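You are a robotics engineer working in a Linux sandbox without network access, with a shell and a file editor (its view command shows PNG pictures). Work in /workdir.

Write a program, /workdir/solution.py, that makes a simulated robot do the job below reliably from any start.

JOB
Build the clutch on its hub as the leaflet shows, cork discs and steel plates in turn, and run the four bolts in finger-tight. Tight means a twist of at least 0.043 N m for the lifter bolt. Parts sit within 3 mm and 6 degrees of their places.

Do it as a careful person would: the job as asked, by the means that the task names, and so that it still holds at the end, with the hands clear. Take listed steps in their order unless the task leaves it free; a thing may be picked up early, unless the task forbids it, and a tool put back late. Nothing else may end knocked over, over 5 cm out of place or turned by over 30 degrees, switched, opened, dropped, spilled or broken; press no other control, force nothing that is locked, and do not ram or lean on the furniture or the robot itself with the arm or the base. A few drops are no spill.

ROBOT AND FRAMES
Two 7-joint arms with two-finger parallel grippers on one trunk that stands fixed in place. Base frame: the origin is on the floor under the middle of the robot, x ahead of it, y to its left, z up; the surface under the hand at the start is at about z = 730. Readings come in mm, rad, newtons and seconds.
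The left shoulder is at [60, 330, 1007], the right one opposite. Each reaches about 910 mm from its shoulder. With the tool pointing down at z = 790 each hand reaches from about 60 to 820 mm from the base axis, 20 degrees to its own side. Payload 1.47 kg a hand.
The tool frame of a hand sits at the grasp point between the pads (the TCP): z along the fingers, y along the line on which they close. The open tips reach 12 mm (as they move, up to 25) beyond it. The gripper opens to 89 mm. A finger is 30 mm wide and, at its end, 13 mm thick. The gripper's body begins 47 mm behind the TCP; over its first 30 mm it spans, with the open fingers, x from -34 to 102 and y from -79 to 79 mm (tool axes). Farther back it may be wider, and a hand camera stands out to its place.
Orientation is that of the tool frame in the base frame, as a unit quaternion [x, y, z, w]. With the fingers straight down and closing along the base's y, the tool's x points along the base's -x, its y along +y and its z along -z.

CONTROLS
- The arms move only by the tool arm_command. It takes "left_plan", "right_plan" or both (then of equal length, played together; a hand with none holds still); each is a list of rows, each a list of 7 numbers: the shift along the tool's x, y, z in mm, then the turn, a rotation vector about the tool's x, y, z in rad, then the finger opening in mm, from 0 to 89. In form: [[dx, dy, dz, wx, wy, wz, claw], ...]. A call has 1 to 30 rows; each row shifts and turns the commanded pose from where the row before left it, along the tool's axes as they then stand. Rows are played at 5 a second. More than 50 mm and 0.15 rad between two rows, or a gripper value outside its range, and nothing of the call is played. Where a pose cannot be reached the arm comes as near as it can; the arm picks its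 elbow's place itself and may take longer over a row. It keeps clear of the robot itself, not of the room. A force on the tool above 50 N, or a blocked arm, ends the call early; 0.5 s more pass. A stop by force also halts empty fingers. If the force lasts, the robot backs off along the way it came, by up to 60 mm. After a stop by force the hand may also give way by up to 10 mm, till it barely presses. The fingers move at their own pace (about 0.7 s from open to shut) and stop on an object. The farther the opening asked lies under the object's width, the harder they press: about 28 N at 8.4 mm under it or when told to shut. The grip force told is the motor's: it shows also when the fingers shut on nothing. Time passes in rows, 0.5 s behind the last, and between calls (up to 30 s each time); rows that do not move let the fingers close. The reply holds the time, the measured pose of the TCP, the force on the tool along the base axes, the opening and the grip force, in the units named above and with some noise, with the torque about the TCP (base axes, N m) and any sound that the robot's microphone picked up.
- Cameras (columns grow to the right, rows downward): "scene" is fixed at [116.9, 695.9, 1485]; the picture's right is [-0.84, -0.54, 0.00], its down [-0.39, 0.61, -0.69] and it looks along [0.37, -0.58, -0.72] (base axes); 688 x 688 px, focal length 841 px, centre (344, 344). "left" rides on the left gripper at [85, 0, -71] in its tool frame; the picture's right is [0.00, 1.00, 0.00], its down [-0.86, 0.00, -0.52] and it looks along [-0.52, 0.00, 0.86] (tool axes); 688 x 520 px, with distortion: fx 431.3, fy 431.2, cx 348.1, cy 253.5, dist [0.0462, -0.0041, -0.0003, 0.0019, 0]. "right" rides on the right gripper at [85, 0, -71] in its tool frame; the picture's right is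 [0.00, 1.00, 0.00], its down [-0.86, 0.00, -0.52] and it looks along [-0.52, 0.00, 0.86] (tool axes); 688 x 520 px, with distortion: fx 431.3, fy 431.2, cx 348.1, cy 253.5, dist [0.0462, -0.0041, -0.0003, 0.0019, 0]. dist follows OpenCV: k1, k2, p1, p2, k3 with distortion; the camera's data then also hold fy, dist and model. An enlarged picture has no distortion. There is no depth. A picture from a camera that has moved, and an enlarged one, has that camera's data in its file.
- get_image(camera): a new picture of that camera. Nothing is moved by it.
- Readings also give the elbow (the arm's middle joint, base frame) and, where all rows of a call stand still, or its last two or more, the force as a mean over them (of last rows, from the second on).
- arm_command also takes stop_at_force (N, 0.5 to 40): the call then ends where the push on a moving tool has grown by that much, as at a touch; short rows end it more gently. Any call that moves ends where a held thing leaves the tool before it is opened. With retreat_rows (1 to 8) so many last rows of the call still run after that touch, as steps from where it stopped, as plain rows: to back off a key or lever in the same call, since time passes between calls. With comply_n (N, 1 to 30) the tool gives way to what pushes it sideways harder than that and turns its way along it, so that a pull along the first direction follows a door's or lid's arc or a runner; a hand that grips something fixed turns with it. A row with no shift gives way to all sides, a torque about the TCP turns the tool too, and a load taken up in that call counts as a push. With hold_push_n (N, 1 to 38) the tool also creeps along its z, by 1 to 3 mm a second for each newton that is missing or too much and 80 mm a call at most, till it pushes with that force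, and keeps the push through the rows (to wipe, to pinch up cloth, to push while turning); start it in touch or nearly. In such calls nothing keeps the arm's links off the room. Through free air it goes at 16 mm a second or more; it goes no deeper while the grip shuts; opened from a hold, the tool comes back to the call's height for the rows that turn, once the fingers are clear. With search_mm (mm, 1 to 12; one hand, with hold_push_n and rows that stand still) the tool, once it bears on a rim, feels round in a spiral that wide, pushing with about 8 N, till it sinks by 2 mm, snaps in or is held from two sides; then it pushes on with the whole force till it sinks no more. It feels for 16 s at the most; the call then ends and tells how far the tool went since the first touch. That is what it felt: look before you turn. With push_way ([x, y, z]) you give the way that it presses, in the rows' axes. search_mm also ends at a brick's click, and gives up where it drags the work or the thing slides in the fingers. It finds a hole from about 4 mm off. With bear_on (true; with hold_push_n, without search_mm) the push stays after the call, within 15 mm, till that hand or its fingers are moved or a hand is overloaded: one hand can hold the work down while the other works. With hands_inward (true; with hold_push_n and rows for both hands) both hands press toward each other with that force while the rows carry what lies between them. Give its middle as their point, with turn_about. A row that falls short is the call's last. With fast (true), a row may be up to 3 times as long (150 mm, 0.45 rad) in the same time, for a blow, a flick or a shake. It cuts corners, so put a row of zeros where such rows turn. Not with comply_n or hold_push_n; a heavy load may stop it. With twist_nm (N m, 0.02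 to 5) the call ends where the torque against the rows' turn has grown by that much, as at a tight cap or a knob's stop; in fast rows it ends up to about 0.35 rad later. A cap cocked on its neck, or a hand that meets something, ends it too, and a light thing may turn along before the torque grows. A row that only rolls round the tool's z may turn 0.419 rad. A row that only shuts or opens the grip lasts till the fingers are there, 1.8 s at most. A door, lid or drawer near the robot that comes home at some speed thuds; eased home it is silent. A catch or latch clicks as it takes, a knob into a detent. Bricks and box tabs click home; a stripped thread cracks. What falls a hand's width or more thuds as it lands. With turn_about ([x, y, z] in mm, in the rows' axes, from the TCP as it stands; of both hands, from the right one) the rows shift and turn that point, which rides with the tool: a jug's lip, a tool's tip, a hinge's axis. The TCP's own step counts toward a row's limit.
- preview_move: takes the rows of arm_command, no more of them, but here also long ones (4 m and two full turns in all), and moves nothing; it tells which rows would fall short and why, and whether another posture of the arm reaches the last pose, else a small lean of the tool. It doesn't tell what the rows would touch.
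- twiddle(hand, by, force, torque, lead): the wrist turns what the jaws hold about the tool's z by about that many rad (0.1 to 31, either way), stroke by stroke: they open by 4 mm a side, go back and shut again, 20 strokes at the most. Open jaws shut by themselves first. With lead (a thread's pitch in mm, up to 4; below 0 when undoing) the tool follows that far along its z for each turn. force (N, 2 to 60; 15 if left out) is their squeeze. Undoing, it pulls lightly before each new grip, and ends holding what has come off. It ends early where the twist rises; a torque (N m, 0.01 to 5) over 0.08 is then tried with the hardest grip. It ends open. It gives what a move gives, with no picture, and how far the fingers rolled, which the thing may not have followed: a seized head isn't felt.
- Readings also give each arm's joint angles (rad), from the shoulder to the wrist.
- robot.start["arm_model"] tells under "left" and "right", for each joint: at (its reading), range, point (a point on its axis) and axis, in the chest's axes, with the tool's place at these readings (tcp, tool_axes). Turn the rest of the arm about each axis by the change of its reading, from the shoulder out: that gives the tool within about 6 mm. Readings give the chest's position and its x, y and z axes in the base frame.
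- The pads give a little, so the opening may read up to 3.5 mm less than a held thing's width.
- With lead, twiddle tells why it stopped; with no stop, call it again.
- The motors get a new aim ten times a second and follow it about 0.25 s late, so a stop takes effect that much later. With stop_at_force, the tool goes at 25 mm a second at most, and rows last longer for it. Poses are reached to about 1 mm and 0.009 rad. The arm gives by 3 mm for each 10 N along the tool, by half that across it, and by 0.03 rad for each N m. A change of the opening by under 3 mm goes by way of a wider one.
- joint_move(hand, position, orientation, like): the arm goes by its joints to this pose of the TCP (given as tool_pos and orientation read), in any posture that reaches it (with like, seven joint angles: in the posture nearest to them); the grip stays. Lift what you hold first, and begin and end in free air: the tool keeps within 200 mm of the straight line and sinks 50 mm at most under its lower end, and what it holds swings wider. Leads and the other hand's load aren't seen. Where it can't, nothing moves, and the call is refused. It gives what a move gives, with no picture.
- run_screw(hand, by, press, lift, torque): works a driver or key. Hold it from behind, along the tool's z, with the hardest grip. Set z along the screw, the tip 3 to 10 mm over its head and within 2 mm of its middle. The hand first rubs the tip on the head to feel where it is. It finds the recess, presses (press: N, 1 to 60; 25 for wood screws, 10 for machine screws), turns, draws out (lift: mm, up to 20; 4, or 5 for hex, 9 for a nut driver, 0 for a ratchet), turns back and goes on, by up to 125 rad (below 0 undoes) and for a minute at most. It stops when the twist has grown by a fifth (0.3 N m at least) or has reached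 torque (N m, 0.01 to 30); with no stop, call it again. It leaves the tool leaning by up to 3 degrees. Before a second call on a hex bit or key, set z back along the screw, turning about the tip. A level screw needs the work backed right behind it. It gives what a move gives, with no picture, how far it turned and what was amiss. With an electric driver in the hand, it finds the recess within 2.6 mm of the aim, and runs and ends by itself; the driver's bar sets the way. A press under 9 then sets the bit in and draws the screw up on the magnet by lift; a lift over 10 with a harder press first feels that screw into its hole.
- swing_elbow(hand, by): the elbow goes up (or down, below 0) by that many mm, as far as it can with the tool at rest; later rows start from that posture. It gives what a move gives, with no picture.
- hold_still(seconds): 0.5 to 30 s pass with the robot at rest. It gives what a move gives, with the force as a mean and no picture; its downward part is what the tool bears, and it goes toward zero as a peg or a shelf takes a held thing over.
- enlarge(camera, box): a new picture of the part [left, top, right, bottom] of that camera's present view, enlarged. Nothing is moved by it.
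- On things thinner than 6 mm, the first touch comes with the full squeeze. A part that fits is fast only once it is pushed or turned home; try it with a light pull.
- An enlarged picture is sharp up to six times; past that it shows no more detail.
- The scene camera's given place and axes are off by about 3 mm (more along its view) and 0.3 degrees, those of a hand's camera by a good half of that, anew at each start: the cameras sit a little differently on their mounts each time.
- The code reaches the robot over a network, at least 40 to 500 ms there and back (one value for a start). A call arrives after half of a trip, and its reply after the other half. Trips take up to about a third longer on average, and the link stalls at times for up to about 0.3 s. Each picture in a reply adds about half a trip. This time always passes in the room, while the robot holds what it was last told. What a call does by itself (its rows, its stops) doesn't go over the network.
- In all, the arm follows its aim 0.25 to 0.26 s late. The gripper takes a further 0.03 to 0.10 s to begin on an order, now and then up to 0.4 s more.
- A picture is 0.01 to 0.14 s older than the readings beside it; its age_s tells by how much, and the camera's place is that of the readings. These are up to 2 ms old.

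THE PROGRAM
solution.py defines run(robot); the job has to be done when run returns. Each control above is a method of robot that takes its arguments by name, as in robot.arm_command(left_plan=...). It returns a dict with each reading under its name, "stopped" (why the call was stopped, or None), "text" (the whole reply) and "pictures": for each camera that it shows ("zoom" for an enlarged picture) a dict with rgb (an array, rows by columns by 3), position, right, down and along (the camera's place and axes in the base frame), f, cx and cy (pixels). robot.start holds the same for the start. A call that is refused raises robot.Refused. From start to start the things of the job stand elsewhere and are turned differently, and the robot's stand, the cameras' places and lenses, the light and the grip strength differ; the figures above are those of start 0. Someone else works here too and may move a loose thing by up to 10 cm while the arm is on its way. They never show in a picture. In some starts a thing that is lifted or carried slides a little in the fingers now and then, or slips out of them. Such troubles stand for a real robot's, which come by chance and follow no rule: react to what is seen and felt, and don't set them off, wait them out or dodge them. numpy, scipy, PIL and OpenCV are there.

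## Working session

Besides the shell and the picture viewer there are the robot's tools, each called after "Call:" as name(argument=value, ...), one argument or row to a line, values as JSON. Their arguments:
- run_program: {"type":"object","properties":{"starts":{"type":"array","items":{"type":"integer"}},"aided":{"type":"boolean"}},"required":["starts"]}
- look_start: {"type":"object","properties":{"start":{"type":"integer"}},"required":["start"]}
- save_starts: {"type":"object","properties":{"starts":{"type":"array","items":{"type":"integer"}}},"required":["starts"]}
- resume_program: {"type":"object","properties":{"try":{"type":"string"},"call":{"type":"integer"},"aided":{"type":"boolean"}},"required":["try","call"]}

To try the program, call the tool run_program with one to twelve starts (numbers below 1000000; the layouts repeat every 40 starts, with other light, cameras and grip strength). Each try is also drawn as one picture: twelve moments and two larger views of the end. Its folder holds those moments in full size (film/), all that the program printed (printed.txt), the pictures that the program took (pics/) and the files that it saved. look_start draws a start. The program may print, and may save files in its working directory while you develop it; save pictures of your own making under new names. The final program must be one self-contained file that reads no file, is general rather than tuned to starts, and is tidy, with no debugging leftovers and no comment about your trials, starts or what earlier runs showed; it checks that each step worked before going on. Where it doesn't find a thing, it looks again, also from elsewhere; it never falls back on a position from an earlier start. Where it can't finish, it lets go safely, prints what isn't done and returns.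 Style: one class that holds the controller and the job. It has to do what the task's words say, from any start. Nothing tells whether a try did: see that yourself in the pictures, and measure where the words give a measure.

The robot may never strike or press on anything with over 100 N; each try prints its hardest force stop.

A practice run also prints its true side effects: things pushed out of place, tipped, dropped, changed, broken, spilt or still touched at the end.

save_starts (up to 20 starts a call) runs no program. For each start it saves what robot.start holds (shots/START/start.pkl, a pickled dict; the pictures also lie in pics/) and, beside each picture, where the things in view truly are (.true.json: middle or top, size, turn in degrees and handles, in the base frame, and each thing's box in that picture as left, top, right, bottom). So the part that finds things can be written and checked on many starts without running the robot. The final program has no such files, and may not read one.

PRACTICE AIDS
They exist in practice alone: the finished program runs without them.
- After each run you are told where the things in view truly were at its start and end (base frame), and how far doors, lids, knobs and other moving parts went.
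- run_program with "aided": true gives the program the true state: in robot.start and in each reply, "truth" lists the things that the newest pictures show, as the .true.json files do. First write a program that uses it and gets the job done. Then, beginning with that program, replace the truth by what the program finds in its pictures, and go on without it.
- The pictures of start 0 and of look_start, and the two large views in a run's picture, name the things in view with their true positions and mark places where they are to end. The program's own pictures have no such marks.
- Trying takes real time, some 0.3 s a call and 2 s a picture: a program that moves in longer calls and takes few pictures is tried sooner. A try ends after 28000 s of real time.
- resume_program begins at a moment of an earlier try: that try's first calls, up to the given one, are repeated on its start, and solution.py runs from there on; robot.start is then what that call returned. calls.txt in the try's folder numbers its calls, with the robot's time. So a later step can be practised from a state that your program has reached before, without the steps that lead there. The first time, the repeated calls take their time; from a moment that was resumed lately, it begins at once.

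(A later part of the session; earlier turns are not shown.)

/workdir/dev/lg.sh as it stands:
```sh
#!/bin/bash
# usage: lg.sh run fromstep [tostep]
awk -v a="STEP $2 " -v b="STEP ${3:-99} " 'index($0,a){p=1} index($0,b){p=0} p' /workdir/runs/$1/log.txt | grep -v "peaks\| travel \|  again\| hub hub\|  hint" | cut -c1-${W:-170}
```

```bash
cd /workdir; cat src/p_handle.py
```

```text
    # ------------------------------------------------------------ picking up

    def tries_at(self, pose):
        """How often the fingers have been set to work at about this pose."""
        return sum(norm(pose[0] - position) < 15 and abs(np.diag(axes.T @ pose[1])).min() > 0.88
                   for position, axes in self.tried)

    def clash(self, pose, opening):
        """How far the finger tips at this pose would be in a rib, a board or the bench."""
        x, y = np.mgrid[-15:16:2, -9:10:2].reshape(2, -1)
        tips = to_world(pose, np.c_[x, y + np.sign(y) * opening / 2, np.full(len(x), tip_reach(opening))])
        return (self.ground[cells_of(tips)] - tips[:, 2]).max()

    def can_fit(self, hand, thing, grip, obstacles):
        """Whether a grip lets a hand put a thing on the hub without taking hold of it anew."""
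        if thing.kind not in SLIM:
            return not is_overturned(thing.kind, thing.pose[1])
        load = as_load(thing, compose(thing.pose, grip.local), grip.width)
        if load.held[1][2, 2] > -0.62 or stands(thing, 10):
            return load.held[1][2, 2] <= -0.62
        position = next(position for kind, position in STEPS[len(self.built):] if kind == thing.kind)
        return any(depth < POST_TOP - 2 for _, depth in self.turns_for(hand, load, position, obstacles))

    def best_grip(self, thing, least=np.inf):
        """The grip that suits a thing best, with its hand, or None if none costs under the least."""
        obstacles, over_hub = self.surroundings(thing), (self.hub.pose[0] + 100 * UP, hand_axes(180, 0))
        handicaps = {hand: 2 * rank + 2 * (self.posture(hand, over_hub) is None)
                     + 3 * self.setbacks.count((hand, thing.kind))
                     for rank, hand in enumerate(self.hands_for(middle(thing)))}
        grips, best = [], None
        for grip in grips_on(thing):
            pose = compose(thing.pose, grip.local)
            clash = np.clip(self.clash(pose, grip.opening) + 0.3, 0, 3)
            grips.append((grip.cost + 4 * self.tries_at(pose) + 3 * clash, grip, pose))
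        for cost, grip, pose in sorted(grips, key=itemgetter(0)):
            if cost + min(handicaps.values()) >= least:
                break
            room = self.room(pose, obstacles, grip.opening, grip.width)
            cost += 1.2 * max(0, 4 - room) * (not grip.floored) + 6 * self.is_hidden(HANDS[0], pose, thing)
            stops = [(pose[0] + HOVER * grip.way + z * UP, pose[1]) for z in (0, 25, 60, 100)]
            for hand, handicap in handicaps.items():
                strain = self.strain(hand, pose, obstacles) if room > -0.3 and cost + handicap < least else None
                if strain is None or cost + handicap + strain >= least or not all(
                        self.room(stop, obstacles, grip.opening) > min(room, 2) - 0.5
                        and self.strain(hand, stop, obstacles) is not None for stop in stops):
                    continue
                final = self.can_fit(hand, thing, grip, obstacles)
                total = cost + handicap + strain + 8 * (not final)
                if total < least:
                    least, best = total, Record(**vars(grip), hand=hand, final=final)
                    best.note = ('grip', hand, thing.kind, 'cost %.1f room %.1f' % (least, room), 'final' if final else 'TRANSFER', 'at', to_world(thing.pose, grip.point), 'tilt %.0f below %.1f width %.1f clash %.1f' % (degrees_between(thing.pose[1][:, 2], UP), grip.below, grip.width, self.clash(pose, grip.opening)), 'z', pose[1][:, 2])  #D
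        return best

    def close_in(self, hand, thing, grip):
        """Brings the open fingers round a thing; tells whether they are where they should be."""
        for _ in range(3):
            before, goal = self.push(hand), compose(thing.pose, grip.local)
            free = self.slide(hand, (goal[0] + grip.floored * UP, goal[1]), 3, stop_at_force=8)
            if grip.floored or not free:
                self.press(hand, 3, -grip.way)
            bears = self.push(hand) - before > 1.7
            if not self.see_again(hand, thing, spread(1, 1, 1, 1)):
                return False
            miss = to_world(self.tool(hand), to_local(grip.local, grip.point)) - to_world(thing.pose, grip.point)
            depth, aside = grip.below - miss @ grip.way, abs(miss @ goal[1][:, 1])
            log('  close in', miss, 'depth %.1f of %.1f aside %.1f' % (depth, grip.below, aside), 'push %.1f' % (self.push(hand) - before))  #D
            if aside < 2.5 and depth > grip.least and (bears or grip.floored or depth < grip.below + 1.4):
                return True
            if bears and aside < 2.5:
                return False
            self.shift(hand, 4 * grip.way)
        return False

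    def push(self, hand):
        return self.state[hand + "_force"][2]

    def weight(self, hand):
        force = self.call("hold_still", seconds=8)[hand + "_mean force"]
        log('WEIGHT', self.load[hand].kind, force)  #D
        return -force[2]

    def holds(self, hand):
        load = self.load[hand]
        return load is not None and self.opening(hand) > load.width - 2.2

    def has_lost(self, hand):
        return self.load[hand] is not None and not self.holds(hand)

    def see_load(self, hand, doubt, also=()):
        """Measures where the held thing sits in the hand; gives the picture, or None if it is not seen."""
        load = self.load[hand]
        guess = Record(kind=load.kind, pose=compose(self.tool(hand), load.held))
        view = self.look(hand, np.vstack([skin(guess), *also]), 3)
        found = fit(view, load.kind, guess.pose, doubt)
        log('  load sc %.2f' % found.score, 'slid', change_between(load.held, compose(inverse(view.tool), found.pose)) * [1, 1, 1, 57, 57, 57], 'opening', self.opening(hand), self.state[hand + '_finger_force'])  #D
        if found.score < 0.4:
            return None
        load.held = compose(inverse(view.tool), found.pose)
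        return view

    def lift_off(self, hand, thing):
        """Raises a held thing, first drawing it out from under the hub's flange; tells whether it came free."""
        points = to_local(self.hub.pose, self.load_points(hand, self.aim[hand]))
        overhang = CORK_TEETH if self.built else FLANGE
        under = (norm(points[:, :2]) < overhang + 2) & (points[:, 2] < FLANGE_TOP)
        if under.any():
            self.shift(hand, UP * np.clip(FLANGE_TOP - 7 - points[under, 2].max(), 0.5, 12), 3)
            way = unit(points.mean(0) * [1, 1, 0]) @ self.hub.pose[1].T
            self.shift(hand, way * (overhang + 3.5 - norm(points[:, :2]).min()), 4, stop_at_force=10)
        light_pull = {"stop_at_force": 12} if self.is_on_hub(thing) else {}
        return self.shift(hand, 26 * UP, 5, **light_pull) and self.holds(hand)

    def hook_poses(self, hand, thing):
        """Ways to slide a disc or plate aside, best first: each a direction and the tool's pose on the rim there."""
        centre, obstacles, choices = middle(thing), self.obstacles(hand), []
        pile = [other for other in self.loose if other.kind in RINGS and norm(middle(other) - centre) < 70]
        others = self.surroundings(*pile)
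        for angle, side in product(range(0, 360, 30), (-90, 90)):
            way, axes = thing.pose[1] @ spoke(float(angle)), thing.pose[1] @ hand_axes(angle + side, 0)
            pose = (to_world(thing.pose, 2.5 * UP) + 36 * way - tip_reach(2) * axes[:, 2], axes)
            goal, strain = centre + HOOK_RUN * way, self.strain(hand, pose, obstacles)
            room = min(self.room((pose[0] + run * way, axes), others, 2) for run in (-14, HOOK_RUN))
            if strain is not None and room > 2:
                choices.append((strain + 4 * self.tries_at(pose) + 20 * (not self.area[cells_of(goal + 40 * way)][0])
                                + max(0, 62 - norm((others[:, :2] - goal[:2])).min()) / 3
                                - min(norm(middle(other) - goal) for other in pile) / 2
                                - sum(norm(middle(other) - goal) for other in pile) / 4, way, pose))
        return [choice[1:] for choice in sorted(choices, key=itemgetter(0))]

    def hook(self, hand, thing):
        """Slides a disc or plate off the one under it.

        The shut fingers press on its rim, so that they sink by the arm's give as they slide into its bore.
        From there they push it outward.
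        """
        self.set_claw(hand, 2)
        for way, (position, axes) in self.hook_poses(hand, thing)[:2]:
            if self.travel(hand, (position - HOVER * axes[:, 2], axes)):
                self.tried.append((position, axes))
                self.shift(hand, (HOVER + 6) * axes[:, 2], 2, stop_at_force=2.5)
                self.press(hand, 8, axes[:, 2])
                start = self.aim[hand][0]
                log('  hook down', start - position, self.state[hand + '_force'], 'way', way)  #D
                runs = [*range(-3, -16, -3), *range(-15, int(HOOK_RUN), 3)]
                self.follow(hand, [(start + run * way, axes) for run in runs], stop_at_force=12)
                log('HOOKED', desc(thing), self.aim[hand][0] - start, self.state[hand + '_force'])  #D
                self.shift(hand, -HOVER * axes[:, 2] - 2 * way)
                thing.pose = (thing.pose[0] + way * max(0, (self.aim[hand][0] - start) @ way + 12), thing.pose[1])
                return

    def pick_up(self, thing, grip):
        """One go at picking a thing up; tells whether it is in the hand."""
        log(*grip.note)  #D
        hand, pose, double = grip.hand, compose(thing.pose, grip.local), False
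        self.make_way_for(hand)
        self.set_claw(hand, grip.opening)
        self.tried.append(pose)
        if not self.travel(hand, (pose[0] + HOVER * grip.way, pose[1])):
            return False
        if self.see_again(hand, thing, thing.doubt + spread(1, 1, 1, 1)) and self.close_in(hand, thing, grip):
            self.load[hand] = as_load(thing, self.tool(hand), grip.width)
            self.set_claw(hand, grip.claw, 2)
            log('  shut', self.opening(hand), self.state[hand + '_finger_force'], self.state[hand + '_force'])  #D
            double = self.opening(hand) > grip.widest
            if self.holds(hand) and not double:
                gripped = self.aim[hand]
                lifted = self.lift_off(hand, thing)
                double = lifted and thing.kind in RINGS and self.weight(hand) > 1.5 * STEEL_WEIGHT
                if double:
                    self.slide(hand, gripped, 2, stop_at_force=3)
                elif lifted and self.holds(hand) and (self.see_load(hand, spread(1.5, 1.5, 3, 3)) or not grip.final):
                    self.load[hand].width = self.opening(hand)
                    self.loose = without(self.loose, thing)
                    return True
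            self.let_go(hand, grip.opening)
        self.shift(hand, HOVER * grip.way)
        if thing.kind in RINGS and not self.is_on_hub(thing) and (double or grip.floored or thing.failures % 4 == 0):
            self.hook(hand, thing)
        return False

    def let_go(self, hand, opening):
        self.load[hand] = None
        self.set_claw(hand, opening, 2)

    # ---------------------------------------------------------------- fitting

    def tool_for(self, load, place, height):
        """The tool's pose that holds a load over its place on the hub, at a height."""
        goal = compose(self.hub.pose, (np.r_[place[0][:2], height], place[1]))
        return compose(goal, inverse(load.held))

    def turns_for(self, hand, load, position, obstacles):
        """The ways to turn a load over its position, best first: each a place and the height it can go down to."""
        mouth, choices = DRUM_TOP if load.kind in RINGS else POST_TOP, []
        heights = np.arange(mouth + 6, max(position[2], mouth - 12), -0.5)
        for angle in range(0, 360, SHAPES[load.kind].period if load.kind not in SLIM else 15):
            place = (np.array(position, float), about_z(angle))
            strains = [self.strain(hand, self.tool_for(load, place, mouth + rise), obstacles, 0.4) for rise in (0, 50)]
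            if None in strains:
                continue
            clear = bisect(heights, False, key=lambda z: self.room(self.tool_for(load, place, z), obstacles,
                                                                   load.width + RELEASE, load.width) < 0.8)
            if clear:
                depth = heights[clear - 1]
                choices.append((max(strains) + 0.25 * depth + max(0, depth - mouth + 6), place, depth))
        if load is self.load[hand]: log('turns', [(round(float(c[0]), 1), round(float(c[2]), 1)) for c in sorted(choices, key=itemgetter(0))[:4]])  #D
        return [choice[1:] for choice in sorted(choices, key=itemgetter(0))]

    def hub_in(self, view, part):
        """The hub's pose as this view shows it, from whatever lies nearest to the part's place."""
        if part.kind in RINGS:
            return fit(view, "hub", self.hub.pose, spread(1.2, 0.8, 0.3, 0.3), [part, *self.built])
        if part.kind in ("gold", "spring"):
            return fit(view, "posts", self.hub.pose, spread(1.2, 0.5, 0.05, 0.3))
        mark = next(thing for thing in self.built if thing.kind == ("gold" if part.kind == "star" else "star"))
        covers = [thing for thing in (part, *self.built) if thing.kind == part.kind]
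        found = fit(view, mark.kind, mark.pose, spread(1.2, 0.5, 0.5, 0.5), covers)
        return Record(pose=(self.hub.pose[0] + found.pose[0] - mark.pose[0], self.hub.pose[1]), score=found.score)

    def line_up(self, hand, place, height, tolerance, tries=6):
        """Brings the load over its place until the picture shows it within the tolerance."""
        load, goal = self.load[hand], (np.r_[place[0][:2], height], place[1])
        posts = to_world(self.hub.pose, [(*post, POST_TOP) for post in POSTS])
        offsets = [np.zeros(3)]
        for attempt in range(tries):
            pose = self.tool_for(load, place, height)
            self.slide(hand, (pose[0] + np.mean(offsets[-3:], 0), pose[1]), 3, stop_at_force=6)
            view = self.holds(hand) and self.see_load(hand, spread(0.7, 0.7, 1.5, 1.5), [posts - 7, posts + 7])
            if not view:
                return False
            part = Record(kind=load.kind, pose=compose(view.tool, load.held))
            hub = self.hub_in(view, part)
            miss = change_between(compose(hub.pose, goal), part.pose)
            log('  miss', miss * [1, 1, 1, 57, 57, 57], 'hub', to_world(hub.pose, goal[0]) - to_world(self.hub.pose, goal[0]), 'sc %.2f' % hub.score, 'F', self.state[hand + '_force'])  #D
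            if norm(miss[:2]) < tolerance * (1 + 0.15 * attempt) and norm(miss[3:]) < 0.04:
                return True
            asked = to_world(self.aim[hand], load.held[0]) - to_world(self.hub.pose, goal[0])
            offsets.append((asked - miss[:3]) * [1, 1, 0])
        return norm(miss[:2]) < 2.5 * tolerance

    def sink(self, hand, way_down, enough):
        """Lowers the load onto the posts; tells whether it went down far enough."""
        start = self.tool(hand)[0][2]
        if not self.shift(hand, -way_down * UP, 1.2, stop_at_force=3.5) and start - self.tool(hand)[0][2] < enough:
            self.press(hand, 5, rows=2, search_mm=2.5)
        log('  sank %.1f of %.1f' % (start - self.tool(hand)[0][2], way_down), self.state[hand + '_force'])  #D
        return start - self.tool(hand)[0][2] >= enough

    def put_on(self, hand, position):
        """Takes the load to where it can be let go, unless it slips out; gives its place as it is turned, or None."""
        load = self.load[hand]
        kind, mouth = load.kind, DRUM_TOP if load.kind in RINGS else POST_TOP
        over = {"cork": 0.7, "steel": 0.7, "bolt": 5}.get(kind, 2)
        for turned, depth in self.turns_for(hand, load, position, self.obstacles(hand))[:4]:
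            height = max(depth, mouth + over)
            if self.travel(hand, self.tool_for(load, turned, height + 14)) or self.has_lost(hand):
                break
        else:
            return None
        for _ in range(3):
            lined_up = self.holds(hand) and self.line_up(hand, turned, height, 0.9 if kind in RINGS else 0.7)
            if lined_up and (kind in RINGS or self.sink(hand, height - depth, height - max(depth + 1, mouth - 2.5))):
                return turned
            if self.has_lost(hand):
                return turned
            self.shift(hand, 6 * UP, 3)
        return None

    # ------------------------------------------------------------------ bolts

    def height_of(self, thing):
        return to_local(self.hub.pose, thing.pose[0])[2]

    def see_bolt(self, hand, bolt):
        """Measures a bolt in its post; gives the way from the finger tips to their place on its head, or None."""
        view = self.look(hand, to_world(self.hub.pose, [(*post, POST_TOP + 6) for post in POSTS]), 12)
        hub = self.hub_in(view, bolt)
        seat, upright = to_local(self.hub.pose, bolt.pose[0]), about_z(heading(bolt.pose[1][:, 0]))
        found = fit(view, "bolt", (to_world(hub.pose, seat), upright), spread(0.5, 2, 3, 3), any_twist=True)
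        if found.score < 0.55 and seat[2] > BOLT_SEAT + 3.5:
            poses = [(to_world(hub.pose, seat), about_z(way) @ about_y(15)) for way in range(0, 360, 60)]
            leaning = best_fit(view, "bolt", poses, spread(0.5, 2, 5, 3), any_twist=True)
            found = leaning if leaning.score > found.score + 0.1 else found
        seat[2] = to_local(hub.pose, found.pose[0])[2]
        log('  bolt', desc(found), to_local(hub.pose, found.pose[0]), 'hub sc %.2f' % hub.score)  #D
        if min(found.score, hub.score) < 0.4:
            return None
        bolt.pose, bolt.seen = (to_world(self.hub.pose, seat), found.pose[1]), True
        return to_world(hub.pose, seat + 16.3 * UP) - to_world(view.tool, tip_reach(10) * UP)

    def strokes(self, hand, offset, rolls):
        """Moves by an offset and turns a bolt by strokes of so many rows; tells whether they met a twist."""
        start = (self.aim[hand][0] + offset, self.aim[hand][1])
        rows = [(0, 4), *[(ROLL, 4)] * rolls, (0, 4), (0, 15), *[(-ROLL, 15)] * rolls, (0, 15)]
        rows = [[0, 0, 0, 0, 0, np.radians(roll), claw] for roll, claw in rows] * (29 // len(rows))
        if self.play(hand, [[*offset @ start[1], 0, 0, 0, 15]] + rows, twist_nm=FINGER_TIGHT):
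            return False
        met = "torque" in self.state["stopped"]
        self.set_claw(hand, 15)
        self.slide(hand, start)
        return met

    def run_in(self, hand, bolt):
        """Turns a bolt with the fingers until it is down on its post and tight; tells whether it is.

        Beside other bolts the fingers only have room while they close along a side of the square of posts.
        """
        crowded = any(other.kind == "bolt" and 10 < norm(other.pose[0] - bolt.pose[0]) < 36 for other in self.built)
        self.set_claw(hand, 15)
        obstacles, over, choices = self.obstacles(hand), bolt.pose[0] + (tip_reach(10) + 26) * UP, []
        for rolls, side in product((2,) if crowded else (5, 2), range(0, 360, 90)):
            sweep = [(over, self.hub.pose[1] @ hand_axes(side + ROLL * (1 - k), 0)) for k in range(rolls + 1)]
            strains = [self.strain(hand, pose, obstacles) for pose in sweep]
            if (self.hub.pose[0] - over) @ sweep[0][1][:, 0] > 0 and None not in strains:
                choices.append((max(strains) - rolls, rolls, sweep[0]))
        rolls = next((rolls for _, rolls, pose in sorted(choices, key=itemgetter(0)) if self.travel(hand, pose)), 0)
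        if not rolls:
            return False
        met = tight = False
        for _ in range(36):
            before = heading(bolt.pose[1][:, 0])
            miss = self.see_bolt(hand, bolt)
            if miss is None or not stands(bolt, 10):
                break
            log('HEIGHT %.1f' % self.height_of(bolt), 'hex %.1f' % wrap(heading(bolt.pose[1][:, 0]), 60), miss, self.state['t'])  #D
            tight = (met and abs(wrap(heading(bolt.pose[1][:, 0]) - before, 60)) < 4
                     and self.height_of(bolt) < BOLT_SEAT + 1.8)
            if tight:
                break
            if norm(miss) > 2.6:
                self.shift(hand, miss * 0.85, 2, stop_at_force=6)
            met = norm(miss) <= 2.6 and self.strokes(hand, 0.4 * miss - rolls * 0.12 * UP, rolls)
        self.shift(hand, 25 * UP)
        return tight
```

```bash
cd /workdir; W=170 dev/lg.sh 073_start224 13 | grep -v "bolt bolt\|load sc\|  miss" | head -150
```

```text
[617/285] STEP 13 bolt 963.5 cpu 158 wall 1516 {'joint_move': 187.5, 'arm_command': 395.4, 'enlarge': 483.6, 'hold_still': 48.6}
[618/285] inspect right [518.93 -12.81 739.74] 250.0 (90, 75, 62)
[623/290] grip right bolt cost 1.0 room 7.9 final at [519.55 -12.78 747.77] tilt 0 below 3.5 width 10.5 clash -14.0 z [-0. -0. -1.]
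[629/292]   close in [1.68 0.75 0.24] depth 3.2 of 3.5 aside 0.2 push -0.2
[630/292]   shut 10.1 27.5 [-0.4, -0.6, 0.1]
[632/293] turns [(19.7, 68.1), (19.7, 68.1), (19.7, 68.1), (19.7, 68.1)]
[632/293] carry right [446.01  -8.9  869.07]
[638/295]   sank 8.1 of 8.5 [1.0, -2.1, 1.1]
[646/296] HEIGHT 68.4 hex 0.6 [-1.69 -0.22 -8.22] 1001.1
[648/297] HEIGHT 67.7 hex -0.4 [ 0.14 -0.6  -2.02] 1003.2
[650/298] HEIGHT 67.8 hex 27.7 [-0.73 -0.63 -1.25] 1011.3
[652/299] HEIGHT 67.0 hex 28.4 [-1.36 -1.02 -0.98] 1028.7
[654/300] HEIGHT 66.0 hex -19.7 [-0.26  0.03 -0.41] 1041.4
[656/301] HEIGHT 65.5 hex 3.1 [-0.07  0.21 -1.07] 1054.2
[658/302] HEIGHT 65.0 hex -21.9 [-0.5   0.95 -0.41] 1066.8
[660/303] HEIGHT 64.4 hex 5.5 [-0.02 -0.44  0.01] 1080.4
[662/304] HEIGHT 63.8 hex -9.6 [-0.12  0.2   0.07] 1088.7
[664/305] HEIGHT 63.2 hex -22.0 [ 0.07 -0.36  0.23] 1096.8
[666/306] HEIGHT 62.6 hex 1.1 [ 0.43 -0.52 -0.07] 1104.8
[668/307] HEIGHT 62.5 hex 7.2 [-0.23  0.23  0.78] 1113.0
[670/308] HEIGHT 61.5 hex -7.9 [ 0.06  0.24 -0.28] 1125.9
[672/309] HEIGHT 60.2 hex -28.6 [-0.24  0.08 -1.04] 1134.2
[674/310] HEIGHT 60.2 hex -28.4 [ 0.31 -0.32 -0.15] 1142.8
[675/310] arm_command STOP stopped in row 4 (left hand): the torque grew by the amount asked
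[679/311] STEP 14 bolt 1154.0 cpu 167 wall 1771 {'joint_move': 196.0, 'arm_command': 589.0, 'enlarge': 527.9, 'hold_still': 48.6}
[681/311] inspect left [530.8   65.53 738.89] 250.0 (90, 75, 62)
[685/315] grip left bolt cost 0.0 room 31.4 final at [529.67  63.36 748.79] tilt 0 below 3.5 width 10.5 clash -15.3 z [ 0.22  0.14 -0.97]
[691/317]   close in [ 0.68  0.01 -0.85] depth 4.4 of 3.5 aside 0.4 push 0.7
[692/317]   shut 9.9 27.5 [0.1, -0.4, 0.3]
[694/318] turns [(19.6, 68.1), (19.7, 68.1), (19.7, 68.1), (19.9, 68.1)]
[694/318] carry left [417.93 -36.46 871.24]
[702/321] arm_command STOP stopped in row 7 (left hand): touch
[703/321] arm_command STOP stopped in row 2 (left hand): it sank and bears again, or is held from two sides
[703/321] the left tool went since the first touch: [0.1, -0.1, -0.1] | stopped in row 2 (left hand): it sank and bears again, or is held from two sides; the commanded po
[703/321]   sank 6.5 of 8.5 [0.7, 1.0, -0.8]
[713/325] arm_command STOP stopped in row 8 (left hand): touch
[714/325] the left tool went since the first touch: [0.0, 0.3, -0.3]
[714/325]   sank 6.0 of 8.5 [1.1, -0.5, 5.7]
[726/330] arm_command STOP stopped in row 5 (left hand): touch
[727/330] the left tool went since the first touch: [1.1, 0.1, -0.5]
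[727/330]   sank 4.4 of 8.5 [-1.4, -2.8, 5.8]
[728/330] carry left [431.63 208.38 793.96]
[730/330] arm_command STOP stopped in row 11 (left hand): touch
[730/330] PARKED bolt [429.11 209.07 737.35] tilt 0.0 yaw 30.6 sc 0.00 z [ 0.15  0.21 -0.97] True
[735/330] inspect right [ 395.1  -248.04  745.74] 250.0 (90, 75, 62)
[737/332] grip right bolt cost 0.2 room 37.6 final at [ 395.82 -247.28  753.36] tilt 5 below 3.5 width 10.5 clash -12.7 z [ 0.05 -0.24 -0.97]
[745/333] inspect left [429.11 209.07 747.55] 250.0 (90, 75, 62)
[747/335] grip right bolt cost 2.0 room 42.9 final at [427.34 205.98 755.24] tilt 0 below 3.5 width 10.5 clash -14.1 z [ 0.12  0.23 -0.97]
[753/337]   close in [-1.14  1.64 -1.13] depth 4.6 of 3.5 aside 1.8 push 0.6
[754/337]   shut 10.2 28.2 [0.6, -1.2, 0.2]
[756/338] turns [(19.8, 68.1), (19.8, 68.1), (19.8, 68.1), (19.8, 68.1)]
[756/338] carry right [417.42 -36.07 870.72]
[762/340] arm_command STOP stopped in row 7 (right hand): touch
[763/340] arm_command STOP stopped in row 2 (right hand): it sank and bears again, or is held from two sides
[763/340] the right tool went since the first touch: [-0.1, -0.3, -3.2] | stopped in row 2 (right hand): it sank and bears again, or is held from two sides; the commanded
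[763/340]   sank 8.7 of 8.5 [0.0, -0.3, 0.4]
[768/341] HEIGHT 67.3 hex -29.0 [  1.28  -0.75 -10.49] 1318.8
[770/342] HEIGHT 66.9 hex -29.7 [ 0.5   1.58 -0.81] 1321.1
[772/343] HEIGHT 66.5 hex 29.6 [ 0.24 -1.28 -1.2 ] 1334.2
[774/344] HEIGHT 65.7 hex 29.6 [-0.87  0.5  -0.31] 1347.0
[776/345] HEIGHT 65.1 hex -29.2 [ 0.17 -0.22 -0.29] 1364.5
[778/346] HEIGHT 64.7 hex 29.1 [ 0.05  0.22 -0.12] 1381.6
[780/347] HEIGHT 64.0 hex 30.0 [ 0.87  0.99 -0.18] 1394.2
[782/348] HEIGHT 63.0 hex -29.3 [ 0.35  0.07 -0.33] 1411.7
[784/349] HEIGHT 63.0 hex 28.6 [-0.36 -1.55 -0.23] 1428.9
[786/350] HEIGHT 61.9 hex 29.9 [-0.56 -0.04  0.19] 1446.2
[788/351] HEIGHT 60.9 hex 29.4 [-1.03  0.24 -0.43] 1463.6
[790/352] HEIGHT 60.5 hex -29.6 [-0.05 -0.46 -0.38] 1481.0
[792/353] HEIGHT 60.1 hex 29.5 [ 1.15 -0.81 -0.02] 1493.7
[793/353] arm_command STOP stopped in row 6 (right hand): the torque grew by the amount asked
[796/354] HEIGHT 59.7 hex 7.3 [-0.61  0.7   0.13] 1505.8
[797/354] arm_command STOP stopped in row 5 (right hand): the torque grew by the amount asked
[800/355] HEIGHT 59.4 hex -7.0 [-1.27 -0.92  0.18] 1510.9
[801/355] arm_command STOP stopped in row 4 (right hand): the torque grew by the amount asked
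[804/356] HEIGHT 59.3 hex -4.5 [-0.31  0.06  0.25] 1515.5
[805/356] STEP 15 bolt 1517.5 cpu 184 wall 2204 {'joint_move': 214.2, 'arm_command': 912.5, 'enlarge': 600.1, 'hold_still': 48.6}
[807/356] inspect left [488.64  21.13 749.79] 250.0 (90, 75, 62)
[810/359] grip right bolt cost 6.0 room 10.0 final at [488.16  21.47 758.18] tilt 0 below 3.5 width 10.5 clash -20.2 z [-0.15 -0.09 -0.98]
[816/361]   close in [-0.38  0.53 -0.64] depth 4.1 of 3.5 aside 0.7 push 0.1
[817/361]   shut 9.9 27.4 [0.2, 0.5, 0.2]
[819/362] turns [(19.7, 68.1), (19.7, 68.1), (19.8, 68.1), (19.9, 68.1)]
[819/362] carry right [421.51   0.69 866.74]
[823/363] arm_command STOP stopped in row 8 (right hand): touch
[823/363]   sank 9.0 of 8.5 [0.1, 0.2, -0.5]
[828/364] HEIGHT 67.1 hex 29.6 [-0.32  0.33 -9.76] 1554.0
[830/365] HEIGHT 67.4 hex 30.0 [-0.71 -0.46 -1.81] 1556.3
[832/366] HEIGHT 67.5 hex 8.2 [-0.51 -0.76 -1.42] 1573.8
[834/367] HEIGHT 67.0 hex -3.2 [-0.59 -1.12 -1.15] 1581.9
[836/368] HEIGHT 66.2 hex -26.0 [-0.55 -0.16 -0.11] 1599.3
[838/369] HEIGHT 65.9 hex 22.6 [ 0.22 -0.57 -0.65] 1616.8
[840/370] HEIGHT 65.8 hex 9.6 [0.95 0.42 0.01] 1629.5
[842/371] HEIGHT 64.7 hex -10.9 [-0.09  0.85 -1.28] 1647.3
[844/372] HEIGHT 64.8 hex -28.7 [-0.14 -0.1  -0.04] 1664.8
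[846/373] HEIGHT 63.9 hex 5.4 [ 0.63  0.93 -1.04] 1677.3
[848/374] HEIGHT 63.9 hex 2.2 [-0.62 -0.17 -0.45] 1690.0
[850/375] HEIGHT 63.8 hex -14.8 [-0.45 -0.98  0.01] 1698.1
[852/376] HEIGHT 63.1 hex -28.8 [0.31 0.96 0.1 ] 1710.9
[854/377] HEIGHT 62.4 hex 7.7 [-1.11 -0.05 -0.23] 1728.5
[856/378] HEIGHT 62.3 hex 4.1 [1.16 0.15 0.32] 1741.2
[858/379] HEIGHT 61.7 hex -13.9 [ 0.51 -0.46 -0.52] 1749.6
[860/380] HEIGHT 61.9 hex -27.7 [-0.03 -0.32 -0.73] 1767.0
[862/381] HEIGHT 61.5 hex 9.4 [ 1.22  0.3  -0.58] 1784.3
[864/382] HEIGHT 61.0 hex 5.9 [-0.68 -0.32  0.06] 1797.4
[866/383] HEIGHT 60.6 hex -23.8 [ 0.67 -0.01  0.42] 1810.3
[868/384] HEIGHT 60.4 hex 23.3 [-0.4  -0.28 -0.33] 1823.1
[870/385] HEIGHT 59.8 hex 7.6 [-0.3   0.04 -1.02] 1835.5
[871/385] arm_command STOP stopped in row 14 (right hand): the torque grew by the amount asked
[874/386] HEIGHT 59.3 hex 13.3 [0.84 0.96 0.02] 1843.5
[875/386] arm_command STOP stopped in row 6 (right hand): the torque grew by the amount asked
[878/387] HEIGHT 59.2 hex 11.7 [-0.36 -0.16 -0.42] 1849.5
[879/387] STEP 16 bolt 1851.2 cpu 196 wall 2497 {'joint_move': 221.5, 'arm_command': 1143.1, 'enlarge': 642.9, 'hold_still': 48.6}
[881/387] inspect right [ 395.15 -247.39  745.09] 250.0 (90, 75, 62)
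[883/389] GONE bolt [ 394.34 -247.54  734.92] tilt 4.7 yaw -30.2 sc 0.00
[885/391] NEW bolt [ 497.89 -255.67  734.02] tilt 74.3 yaw -149.7 sc 0.81
[886/391] inspect right [ 395.15 -247.39  745.09] 390.0 (90, 75, 62)
[889/393] inspect right [ 487.48 -251.05  736.61] 250.0 (90, 75, 62)
[891/395] grip left bolt cost 8.1 room 13.1 final at [ 484.88 -252.27  740.02] tilt 74 below 5.0 width 13.5 clash 0.2 z [ 0.77 -0.18 -0.62]
[898/397]   close in [ 0.   -0.46  0.08] depth 4.9 of 5.0 aside 0.4 push 0.7
[899/397]   shut 13.7 21.3 [-0.6, -0.6, 0.8]
[901/398] turns [(20.2, 68.1), (20.2, 68.1), (20.3, 68.1), (20.3, 68.1)]
[901/398] carry left [464.4  -39.19 857.5 ]
[909/401] arm_command STOP stopped in row 6 (left hand): touch
[910/401] arm_command STOP stopped in row 2 (left hand): it sank and bears again, or is held from two sides
[910/401] the left tool went since the first touch: [3.4, -0.2, -5.3] | stopped in row 2 (left hand): it sank and bears again, or is held from two sides; the commanded po
[910/401]   sank 7.5 of 8.5 [0.3, -0.2, 0.8]
[922/406] arm_command STOP stopped in row 5 (left hand): touch
[923/406] arm_command STOP stopped in row 2 (left hand): it sank and bears again, or is held from two sides
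[923/406] the left tool went since the first touch: [3.5, 0.2, -5.4] | stopped in row 2 (left hand): it sank and bears again, or is held from two sides; the commanded pos
[923/406]   sank 6.8 of 8.5 [0.7, -1.5, 1.4]
[931/409] arm_command STOP stopped in row 6 (left hand): touch
[932/409] arm_command STOP stopped in row 2 (left hand): it sank and bears again, or is held from two sides
[932/409] the left tool went since the first touch: [2.2, -0.1, -5.1] | stopped in row 2 (left hand): it sank and bears again, or is held from two sides; the commanded po
[932/409]   sank 8.3 of 8.5 [1.3, 0.0, 0.7]
[940/410] HEIGHT 67.4 hex 19.3 [  0.76  -0.26 -10.12] 1943.5
[942/411] HEIGHT 67.0 hex 17.4 [-1.15 -0.66 -0.65] 1945.8
[944/412] HEIGHT 67.0 hex 3.5 [ 0.47  0.14 -1.47] 1963.1
[946/413] HEIGHT 66.3 hex -11.1 [ 0.46  0.43 -1.66] 1980.4
[948/414] HEIGHT 66.4 hex -21.1 [-0.03 -0.62 -0.71] 1997.6
[950/415] HEIGHT 65.5 hex 21.2 [-0.35  0.72 -0.39] 2014.9
[952/416] HEIGHT 65.0 hex 3.3 [-0.04  0.32 -0.98] 2031.9
[954/417] HEIGHT 64.7 hex -9.9 [ 0.98  0.36 -0.09] 2049.3
[956/418] HEIGHT 64.3 hex -23.3 [-0.45 -0.31 -0.86] 2061.9
[958/419] HEIGHT 63.7 hex 20.5 [-0.77 -0.32 -0.05] 2074.4
[960/420] HEIGHT 64.1 hex -7.4 [ 0.54  0.11 -0.46] 2091.8
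[962/421] HEIGHT 64.4 hex -22.8 [ 0.26 -0.83  0.45] 2109.1
[964/422] HEIGHT 63.0 hex 16.4 [-0.67  0.14  0.05] 2121.4
[966/423] HEIGHT 63.1 hex 20.9 [ 0.76 -0.55  0.11] 2138.2
[968/424] HEIGHT 62.6 hex -18.2 [-0.83  0.21 -0.37] 2155.6
[970/425] HEIGHT 62.6 hex -24.1 [-0.29 -0.19 -0.04] 2169.0
[972/426] HEIGHT 61.7 hex 16.2 [-0.4   0.93 -0.84] 2177.3
```

```bash
cd /workdir; W=200 dev/lg.sh 073_start224 13 14 | sed -n 1,22p; echo ...;  W=200 dev/lg.sh 073_start224 13 14 | tail -9; sed -n 636,682p runs/073_start224/calls.txt | cut -c1-150
```

```text
[617/285] STEP 13 bolt 963.5 cpu 158 wall 1516 {'joint_move': 187.5, 'arm_command': 395.4, 'enlarge': 483.6, 'hold_still': 48.6}
[618/285] inspect right [518.93 -12.81 739.74] 250.0 (90, 75, 62)
[623/290] grip right bolt cost 1.0 room 7.9 final at [519.55 -12.78 747.77] tilt 0 below 3.5 width 10.5 clash -14.0 z [-0. -0. -1.]
[629/292]   close in [1.68 0.75 0.24] depth 3.2 of 3.5 aside 0.2 push -0.2
[630/292]   shut 10.1 27.5 [-0.4, -0.6, 0.1]
[632/293]   load sc 0.81 slid [-0.01 -0.17 -0.01  1.25 -0.4   0.01] opening 10.1 28.0
[632/293] turns [(19.7, 68.1), (19.7, 68.1), (19.7, 68.1), (19.7, 68.1)]
[632/293] carry right [446.01  -8.9  869.07]
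[635/294]   load sc 0.82 slid [-0.05 -0.2   0.02  0.48 -0.07  0.06] opening 10.1 28.0
[635/294]   miss [ 1.24 -0.39 -1.05  0.33  0.35 -0.02] hub [-1.2  -0.28  0.12] sc 0.65 F [-0.6, 0.5, 1.0]
[637/295]   load sc 0.84 slid [-0.02  0.    0.    0.05 -0.07 -0.07] opening 10.1 27.8
[637/295]   miss [ 0.08 -0.04 -0.77 -0.09  0.03  0.02] hub [-0.72 -0.59  0.12] sc 0.62 F [-0.9, -0.7, -0.7]
[638/295]   sank 8.1 of 8.5 [1.0, -2.1, 1.1]
[646/296]   bolt bolt [443.82 -10.11 806.7 ] tilt 2.1 yaw 0.6 sc 0.66 [15.17 14.79 68.39] hub sc 0.51
[646/296] HEIGHT 68.4 hex 0.6 [-1.69 -0.22 -8.22] 1001.1
[648/297]   bolt bolt [444.16 -10.93 806.13] tilt 0.9 yaw -0.4 sc 0.82 [15.26 14.7  67.74] hub sc 0.54
[648/297] HEIGHT 67.7 hex -0.4 [ 0.14 -0.6  -2.02] 1003.2
[650/298]   bolt bolt [443.39 -10.94 805.99] tilt 1.5 yaw 27.7 sc 0.72 [15.54 14.86 67.76] hub sc 0.53
[650/298] HEIGHT 67.8 hex 27.7 [-0.73 -0.63 -1.25] 1011.3
[652/299]   bolt bolt [443.45 -12.42 805.16] tilt 2.0 yaw 28.4 sc 0.68 [15.33 14.68 67.04] hub sc 0.53
[652/299] HEIGHT 67.0 hex 28.4 [-1.36 -1.02 -0.98] 1028.7
[654/300]   bolt bolt [442.99 -11.83 804.25] tilt 1.2 yaw 40.3 sc 0.66 [15.23 14.72 65.98] hub sc 0.55
...
[668/307] HEIGHT 62.5 hex 7.2 [-0.23  0.23  0.78] 1113.0
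[670/308]   bolt bolt [442.59 -10.74 799.75] tilt 1.9 yaw 52.1 sc 0.59 [15.27 14.79 61.53] hub sc 0.50
[670/308] HEIGHT 61.5 hex -7.9 [ 0.06  0.24 -0.28] 1125.9
[672/309]   bolt bolt [442.46 -10.89 798.45] tilt 0.9 yaw 31.4 sc 0.60 [15.27 14.79 60.22] hub sc 0.51
[672/309] HEIGHT 60.2 hex -28.6 [-0.24  0.08 -1.04] 1134.2
[674/310]   bolt bolt [442.97 -10.57 798.38] tilt 1.4 yaw 31.6 sc 0.59 [15.2  14.83 60.21] hub sc 0.49
[674/310] HEIGHT 60.2 hex -28.4 [ 0.31 -0.32 -0.15] 1142.8
[675/310] arm_command STOP stopped in row 4 (left hand): the torque grew by the amount asked
[678/311]   bolt bolt [442.97 -11.99 800.79] tilt 0.6 yaw 19.5 sc 0.63 [14.56 14.93 62.81] hub sc 0.38
636 986.8 s arm_command
637 987.0 s enlarge
638 989.6 s arm_command
639 991.0 s arm_command
640 992.7 s arm_command
641 993.7 s arm_command
642 994.7 s arm_command
643 997.4 s joint_move
644 998.7 s arm_command
645 1001.1 s joint_move
646 1001.3 s enlarge
647 1003.2 s arm_command
648 1003.4 s enlarge
649 1011.3 s arm_command
650 1011.5 s enlarge
651 1028.7 s arm_command
652 1028.9 s enlarge
653 1041.4 s arm_command
654 1041.6 s enlarge
655 1054.2 s arm_command
656 1054.4 s enlarge
657 1066.8 s arm_command
658 1067.0 s enlarge
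659 1080.4 s arm_command
660 1080.6 s enlarge
661 1088.7 s arm_command
662 1088.9 s enlarge
663 1096.8 s arm_command
664 1097.0 s enlarge
665 1104.8 s arm_command
666 1105.0 s enlarge
667 1113.0 s arm_command
668 1113.2 s enlarge
669 1125.9 s arm_command
670 1126.1 s enlarge
671 1134.2 s arm_command
672 1134.4 s enlarge
673 1142.8 s arm_command
674 1143.1 s enlarge
675 1149.9 s arm_command
676 1151.1 s arm_command
677 1152.2 s arm_command
678 1152.5 s enlarge
679 1154.0 s arm_command
680 1156.4 s joint_move
681 1158.7 s arm_command
682 1159.0 s enlarge
```

```bash
cd /workdir; W=170 dev/lg.sh 073_start232 6 8 | grep -v "load sc\|peaks\|  hint\|  again" | tail -60
```

```text
[293/151] STEP 6 cork 462.4 cpu 133 wall 885 {'joint_move': 74.4, 'arm_command': 108.0, 'enlarge': 237.7, 'hold_still': 46.2}
[293/151] STUCK spring [ 559.28 -150.29  741.19] tilt 1.1 yaw 90.0 sc 0.74 0 rel [ 29.37 -25.84  14.19]
[295/151] inspect right [ 548.81 -141.12  746.  ] 210 (33, 40)
[299/155] SHOVE right spring [ 559.28 -150.29  741.19] tilt 1.1 yaw 90.0 sc 0.74 rel [ 29.37 -25.84  14.19] way [-0.77 -0.64  0.  ] 62.0 slope 27 bite 8 cost 6.4 blockers
[303/155]   landed [-0.  0. -0.] [-0.3, 0.2, -0.4]
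[304/155]   in [-0. -0. -0.] [0.5, -0.1, 0.5]
[305/155]   shoved [-47.49 -39.85  -0.  ] [0.6, 0.1, 0.1]
[309/155] inspect right [ 515.74 -187.08  752.19] 250.0 (90, 75, 62)
[318/162] inspect left [527.73 332.69 735.98] 250.0 (90, 75, 62)
[320/164] grip left cork cost 3.0 room 24.7 final at [575.79 331.34 734.49] tilt 4 below 3.2 width 19.7 clash -0.4 z [ 0.   -0.07 -1.  ]
[326/166]   close in [-0.13 -0.35 -0.09] depth 3.3 of 3.2 aside 0.1 push -0.1
[327/166]   shut 19.4 22.9 [-0.3, -0.9, 0.4]
[329/166] WEIGHT cork [0.03, 0.01, -0.35]
[330/167] turns [(23.7, 55.3), (24.2, 55.3), (24.5, 55.3), (25.7, 55.3)]
[330/167] carry left [ 529.48 -171.72  830.5 ]
[333/168]   miss [-0.29 -0.15 -1.23 -2.72 -0.44 -0.4 ] hub [0.03 0.2  1.23] sc 0.70 F [0.4, 0.6, -1.6]
[335/169]   miss [ 0.43  0.36  0.18  0.16 -0.05 -0.01] hub [-0.29 -0.04  0.69] sc 0.66 F [0.6, -0.3, 1.8]
[340/170] RESULT cork [ 529.86 -124.88  778.35] tilt 0.8 yaw -90.6 sc 0.72 [ 0.08 -0.22 39.56] for [ 0.    0.   39.12] hub 0.73
[340/170] STEP 7 gold 547.2 cpu 151 wall 989 {'joint_move': 87.9, 'arm_command': 139.4, 'enlarge': 261.8, 'hold_still': 52.8}
[342/170] inspect right [ 601.73 -370.22  749.79] 250.0 (90, 75, 62)
[345/173] grip right gold cost 0.3 room 30.8 final at [ 632.35 -393.95  752.95] tilt 1 below 4.0 width 23.7 clash -13.1 z [ 0.33  0.38 -0.87]
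[350/175]   close in [-0.21 -0.37 -0.35] depth 4.4 of 4.0 aside 0.1 push 0.6
[351/175]   shut 23.4 19.9 [0.7, -0.8, 0.5]
[353/176] turns [(15.5, 60.1), (17.5, 60.1)]
[353/176] carry right [ 570.98 -126.16  861.31]
[356/177]   miss [ 1.8   0.97  0.24 -0.1  -0.05 -0.29] hub [-0.95 -0.72  0.09] sc 0.69 F [-0.5, 0.9, -0.7]
[358/178]   miss [ 0.19  0.06  0.33 -0.01 -0.01 -0.23] hub [-0.38 -0.44  0.03] sc 0.63 F [0.4, -0.4, -1.9]
[359/178]   sank 14.1 of 13.5 [-0.4, 0.6, -1.3]
[364/179] RESULT gold [ 530.4  -125.25  781.18] tilt 0.3 yaw -0.2 sc 0.71 [ 0.41 -0.3  41.67] for [ 0.   0.  41.8] hub 0.62
```

```bash
cd /workdir; ls runs/073_start232 | head; cat dev/fake.py; cat src/n_travel.py
```

```text
calls.txt
film
film.png
log.txt
pics
printed.txt
solution.py
states.pk
views.pk
from lib import *
def fake(start=0):
    S=pickle.load(open(f'/workdir/shots/{start}/start.pkl','rb')); S['arm_model']=pickle.load(open('/workdir/runs/007_start0/arm.pkl','rb')); c=Clutch(Record(start=S,Refused=ValueError))
    def swing_to(hand,pose,angles):
        c.aim[hand]=pose; c.state[hand+'_joint angles']=angles; c.state[hand+'_tool_pos']=pose[0]; c.state[hand+'_orientation']=Rotation.from_matrix(pose[1]).as_quat(); return True
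    def set_claw(hand,o,rows=1): c.state[hand+'_opening']=o; c.claw[hand]=o
    c.swing_to=swing_to; c.set_claw=set_claw; c.calibrate=lambda h:0
    return c
def restore(run,call=None):
    c=fake(); d0=None
    with open(glob.glob(f'/workdir/runs/{run}*/states.pk')[0] if not os.path.exists(f'/workdir/runs/{run}') else f'/workdir/runs/{run}/states.pk','rb') as f:
        while 1:
            try: n,d=pickle.load(f)
            except EOFError: break
            if call is None or n<=call: d0=d
    c.__dict__.update(pickle.loads(__import__('zlib').decompress(d0) if d0[0]==0x78 else d0))
    for h in HANDS:
        q=c.__dict__.get('_q',{}).get(h); q=c.posture(h,c.aim[h]) if q is None else q
        c.swing_to(h,c.aim[h],q); c.state[h+'_opening']=c.load[h].width if c.load[h] else c.claw[h]
    return c

    # ---------------------------------------------------------------- travel

    def joints(self, hand):
        return np.array(self.state[hand + "_joint angles"], float)

    def surroundings(self, *left_out):
        """All that stands on the bench."""
        things = without([self.hub, *self.built, *self.loose], *left_out) if self.hub else []
        base = [balls(to_world(self.hub.pose, BASE_PLATE), 3)] if self.hub else []
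        return np.vstack([self.leaflet, *base] + [balls(skin(thing), 0) for thing in things])

    def obstacles(self, hand):
        """All that a hand must keep clear of, the other arm included."""
        other = other_than(hand)
        points, _, tool = arm_chain(self.arms[other], self.joints(other))
        others_hand = to_world(tool, [(0, 0, -20), (0, -35, -70), (0, 35, -70), (55, 0, -80), (0, 0, -140)])
        return np.vstack([self.surroundings(), arm_balls(points) + [0, 0, 0, 20], balls(others_hand, 70)])

    def room(self, pose, obstacles, opening, shut=None, floor=RIB_TOP + 4):
        """The least clearance of a hand at this pose; its body needs more than its fingers."""
        boxes = hand_boxes(opening, shut)
        local = to_local(pose, obstacles[:, :3])
        near = norm(local - [20, 0, -120]) < 200 + obstacles[:, 3]
        corners = to_world(pose, box_corners(boxes))
        gaps = np.minimum(box_gaps(boxes, local[near], obstacles[near, 3]),
                          corners[..., 1].min(1) - self.bench_edge + 14)
        return min(gaps[:4].min(), gaps[4:6].min() - 2, gaps[6:].min() - 5, corners[4:, :, 2].min() - floor)

    def arm_room(self, hand, angles, obstacles):
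        points, ways, _ = arm_chain(self.arms[hand], angles)
        links = arm_balls(points)
        other_shoulder = self.arms[other_than(hand)].shoulder[:2] * [1, 0.8]
        gap = min(ball_gap(links, obstacles[obstacles[:, 2] > TABLE + 45]), links[:, 2].min() - TABLE - 85,
                  norm(links[-3:, :2] - other_shoulder).min() - 160)
        if hand == "right":
            gap = min(gap, forearm_edge(points, ways) - self.bench_edge + 5, links[:, 1].min() - 50 - self.bench_edge)
        return gap

    def strain(self, hand, pose, obstacles, per_radian=0.0):
        """How awkward a pose is for an arm, with a cost for the way there; None where the arm cannot take it."""
        angles = self.posture(hand, pose)
        if (angles is None or angles[3] > 2.9 or abs(angles[5]) < 0.2 or abs(angles[6]) > 2.6
                or self.arm_room(hand, angles, obstacles) < 0):
            return None
        return (max(0, abs(angles[6]) - 1.6) + max(0, abs(angles[4]) - 1.0) + 8 * max(0, 0.4 - abs(angles[5]))
                + 4 * max(0, 1.0 - angles[3]) + 3 * max(0, angles[3] - 2.7) + 2 * abs(angles[2])
                + per_radian * abs(angles - self.joints(hand)).max())

    def load_points(self, hand, pose):
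        load = self.load[hand]
        return to_world(compose(pose, load.held), SURFACES[load.kind][::5]) if load else np.zeros((0, 3))

    def lowest(self, hand, pose, spare=0.0):
        """The least height of the fingers, the load, and the hand's body with so much to spare."""
        heights = to_world(pose, box_corners(hand_boxes(self.opening(hand))))[..., 2]
        return min(heights[:4].min(), heights[4:].min() - spare, *self.load_points(hand, pose)[:, 2])

    def lifted(self, hand, pose):
        return pose[0] + UP * max(0, CRUISE - self.lowest(hand, pose)), pose[1]

    def way_is_clear(self, hand, postures, obstacles):
        """Whether an arm that goes through these postures draws away from all that is near and meets nothing."""
        poses = [arm_chain(self.arms[hand], angles)[2] for angles in postures]
        changes = np.array([change_between(poses[0], pose) for pose in poses])
        steps = np.diff(changes, axis=0, prepend=0)
        gone = np.cumsum(norm(steps[:, :3]) + 100 * norm(steps[:, 3:]))
        rooms = []
        for angles, pose in zip(postures, poses):
            carried = self.load_points(hand, pose)
            gaps = [self.room(pose, obstacles, self.opening(hand)), self.arm_room(hand, angles, obstacles) + 12]
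            if len(carried):
                near = obstacles[norm(obstacles[:, :3] - carried.mean(0)) < 80 + obstacles[:, 3]]
                gaps += [ball_gap(balls(carried, 0), near), carried[:, 1].min() - self.bench_edge + 14]
            rooms.append(min(gaps))

        def keeps(values, enough, slope):
            ramps = np.minimum(values[0] + slope * gone, values[-1] + slope * (gone[-1] - gone))
            return (values >= np.minimum(enough, ramps - 2)).all()

        if norm(changes[:, :2]).max() < 8 and norm(changes[:, 3:]).max() < 0.1:
            return keeps(rooms, 2, 0)
        return keeps(rooms, 10, 0.1) and keeps([self.lowest(hand, pose) for pose in poses], TABLE + 50, 0.6)

    def swing_is_clear(self, hand, start, end, obstacles):
        count = int(max(norm(change_between(*(arm_chain(self.arms[hand], angles)[2] for angles in (start, end)))[:3]),
                        250 * abs(end - start).max()) / 22)
        return self.way_is_clear(hand, np.linspace(start, end, count + 3), obstacles)

    def line_is_clear(self, hand, start, end, obstacles):
        postures = [arm_angles(self.arms[hand], pose) for pose in poses_between(start, end, 25)]
        return (all(angles is not None and abs(angles[6]) < 2.7 for angles in postures)
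                and abs(np.diff(postures, axis=0)).max() < 0.7 and self.arm_room(hand, postures[-1], obstacles) > 0
                and self.way_is_clear(hand, postures, obstacles))

    def ready_pose(self, hand):
        return np.array([430, 470 if hand == "left" else self.bench_edge + 170, 1000.0]), hand_axes(180, 0)

    def rest_pose(self, hand):
        """A pose so high that the other arm can work under it."""
        return self.ready_pose(hand)[0] + [120, 0, 250], hand_axes(180, 45)

    def rise(self, hand):
        """Lifts the tool straight up; unfolds the arm if it is cramped, and lifts the elbow if it has sunk."""
        self.slide(hand, self.lifted(hand, self.aim[hand]))
        if self.joints(hand)[3] > 2.75:
            outward = unit((self.aim[hand][0] - self.arms[hand].shoulder) * [1, 1, 0])
            self.shift(hand, 60 * outward + 20 * UP, stop_at_force=8)
        if abs(self.joints(hand)[2]) > 0.6:
            self.call("swing_elbow", hand=hand, by=300)
            log('ELBOW', np.degrees(self.joints(hand)).round())  #D

    def carry(self, hand, pose):
        """Takes the load to a pose along straight lines, without swinging it; tells whether it got there."""
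        stops = [self.aim[hand], self.lifted(hand, self.aim[hand]), self.lifted(hand, pose), pose]
        legs, obstacles = list(zip(stops, stops[1:])), self.obstacles(hand)
        return (all(self.line_is_clear(hand, *leg, obstacles) for leg in legs)
                and not log('carry', hand, pose[0])  #D
                and self.follow(hand, [step for leg in legs for step in poses_between(*leg, 25)[1:]])
                and norm(self.measured(hand)[0] - pose[0]) < 6)

    def swing_by_route(self, hand, pose):
        obstacles, over, ready = self.obstacles(hand), self.lifted(hand, pose), self.ready_pose(hand)
        high = self.lifted(hand, self.aim[hand])
        halfway, above = ((high[0] + over[0]) / 2 + [-40, 0, 80], ready[1]), (high[0] + 100 * UP, high[1])
        for route in ([], [over], [high], [high, over], [high, halfway, over], [above, over], [high, ready, over],
                      [above, ready, over]):
            route = [stop for stop in route
                     if all(norm(change_between(stop, end)) > 1e-3 for end in (self.aim[hand], pose))]
            postures = [self.joints(hand)] + [self.posture(hand, stop) for stop in (*route, pose)]
            if all(angles is not None for angles in postures) and all(
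                    self.swing_is_clear(hand, a, b, obstacles) for a, b in zip(postures, postures[1:])):
                log('travel', hand, len(route), pose[0], np.degrees(postures[-1]).round())  #D
                return all(self.swing_to(hand, stop, angles) for stop, angles in zip((*route, pose), postures[1:]))
        return False

    def travel(self, hand, pose):
        """Takes the tool, with its load if it has one, to a pose by a clear route; tells whether it got there."""
        if self.load[hand] and self.carry(hand, pose):
            return True
        if not self.has_lost(hand) and self.swing_by_route(hand, pose):
            return True
        if self.has_lost(hand):
            return False
        log('RISE', hand, np.degrees(self.joints(hand)).round())  #D
        self.rise(hand)
        arrived = self.swing_by_route(hand, pose)
        if not arrived: log('NO TRAVEL', hand, pose[0], pose[1][:, 2], pose[1][:, 0])  #D
        return arrived

    def rest(self, hand):
        if norm(self.aim[hand][0] - self.rest_pose(hand)[0]) > 10:
            self.travel(hand, self.rest_pose(hand))

    def make_way_for(self, hand):
        self.rest(other_than(hand))

    def hands_for(self, point):
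        return HANDS if point[1] > 0 else HANDS[::-1]

    def viewpoints(self, hand, point, distance, slope, bearings, obstacles):
        """Poses from which a camera sees a point at one elevation, each with its cost."""
        for bearing, roll in product(bearings[:1] if slope == 90 else bearings, range(0, 360, 30)):
            eye = point + distance * (about_z(bearing) @ about_y(-slope))[:, 0]
            camera = swing(-UP, point - eye) @ about_z(roll) @ about_x(180 - 9)
            pose = compose((eye, camera), inverse(self.mount[hand]))
            if degrees_between(pose[1][:, 2], -UP) < 78 and self.lowest(hand, pose) > TABLE + 45:
                strain = self.strain(hand, pose, obstacles, 0.5)
                if strain is not None and self.room(pose, obstacles, WIDE_OPEN, self.opening(hand)) > 12:
                    yield strain, pose

    def view_from(self, hand, point, distance, slopes=(90, 75, 62), bearings=range(0, 360, 45)):
        """Takes a camera to where it sees a point from one of these elevations and bearings."""
        self.make_way_for(hand)
        obstacles, choices, tries = self.obstacles(hand), [], 4
        for slope in slopes:
            choices = [(cost - 2.5, pose) for cost, pose in choices]
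            choices += self.viewpoints(hand, point, distance, slope, bearings, obstacles)
            choices.sort(key=itemgetter(0))
            while tries and choices and (choices[0][0] < 3 or slope == slopes[-1]):
                if self.travel(hand, choices.pop(0)[1]):
                    if self.opening(hand) < WIDE_OPEN - 2:
                        self.set_claw(hand, WIDE_OPEN)
                    return True
                tries -= 1
        return False
```

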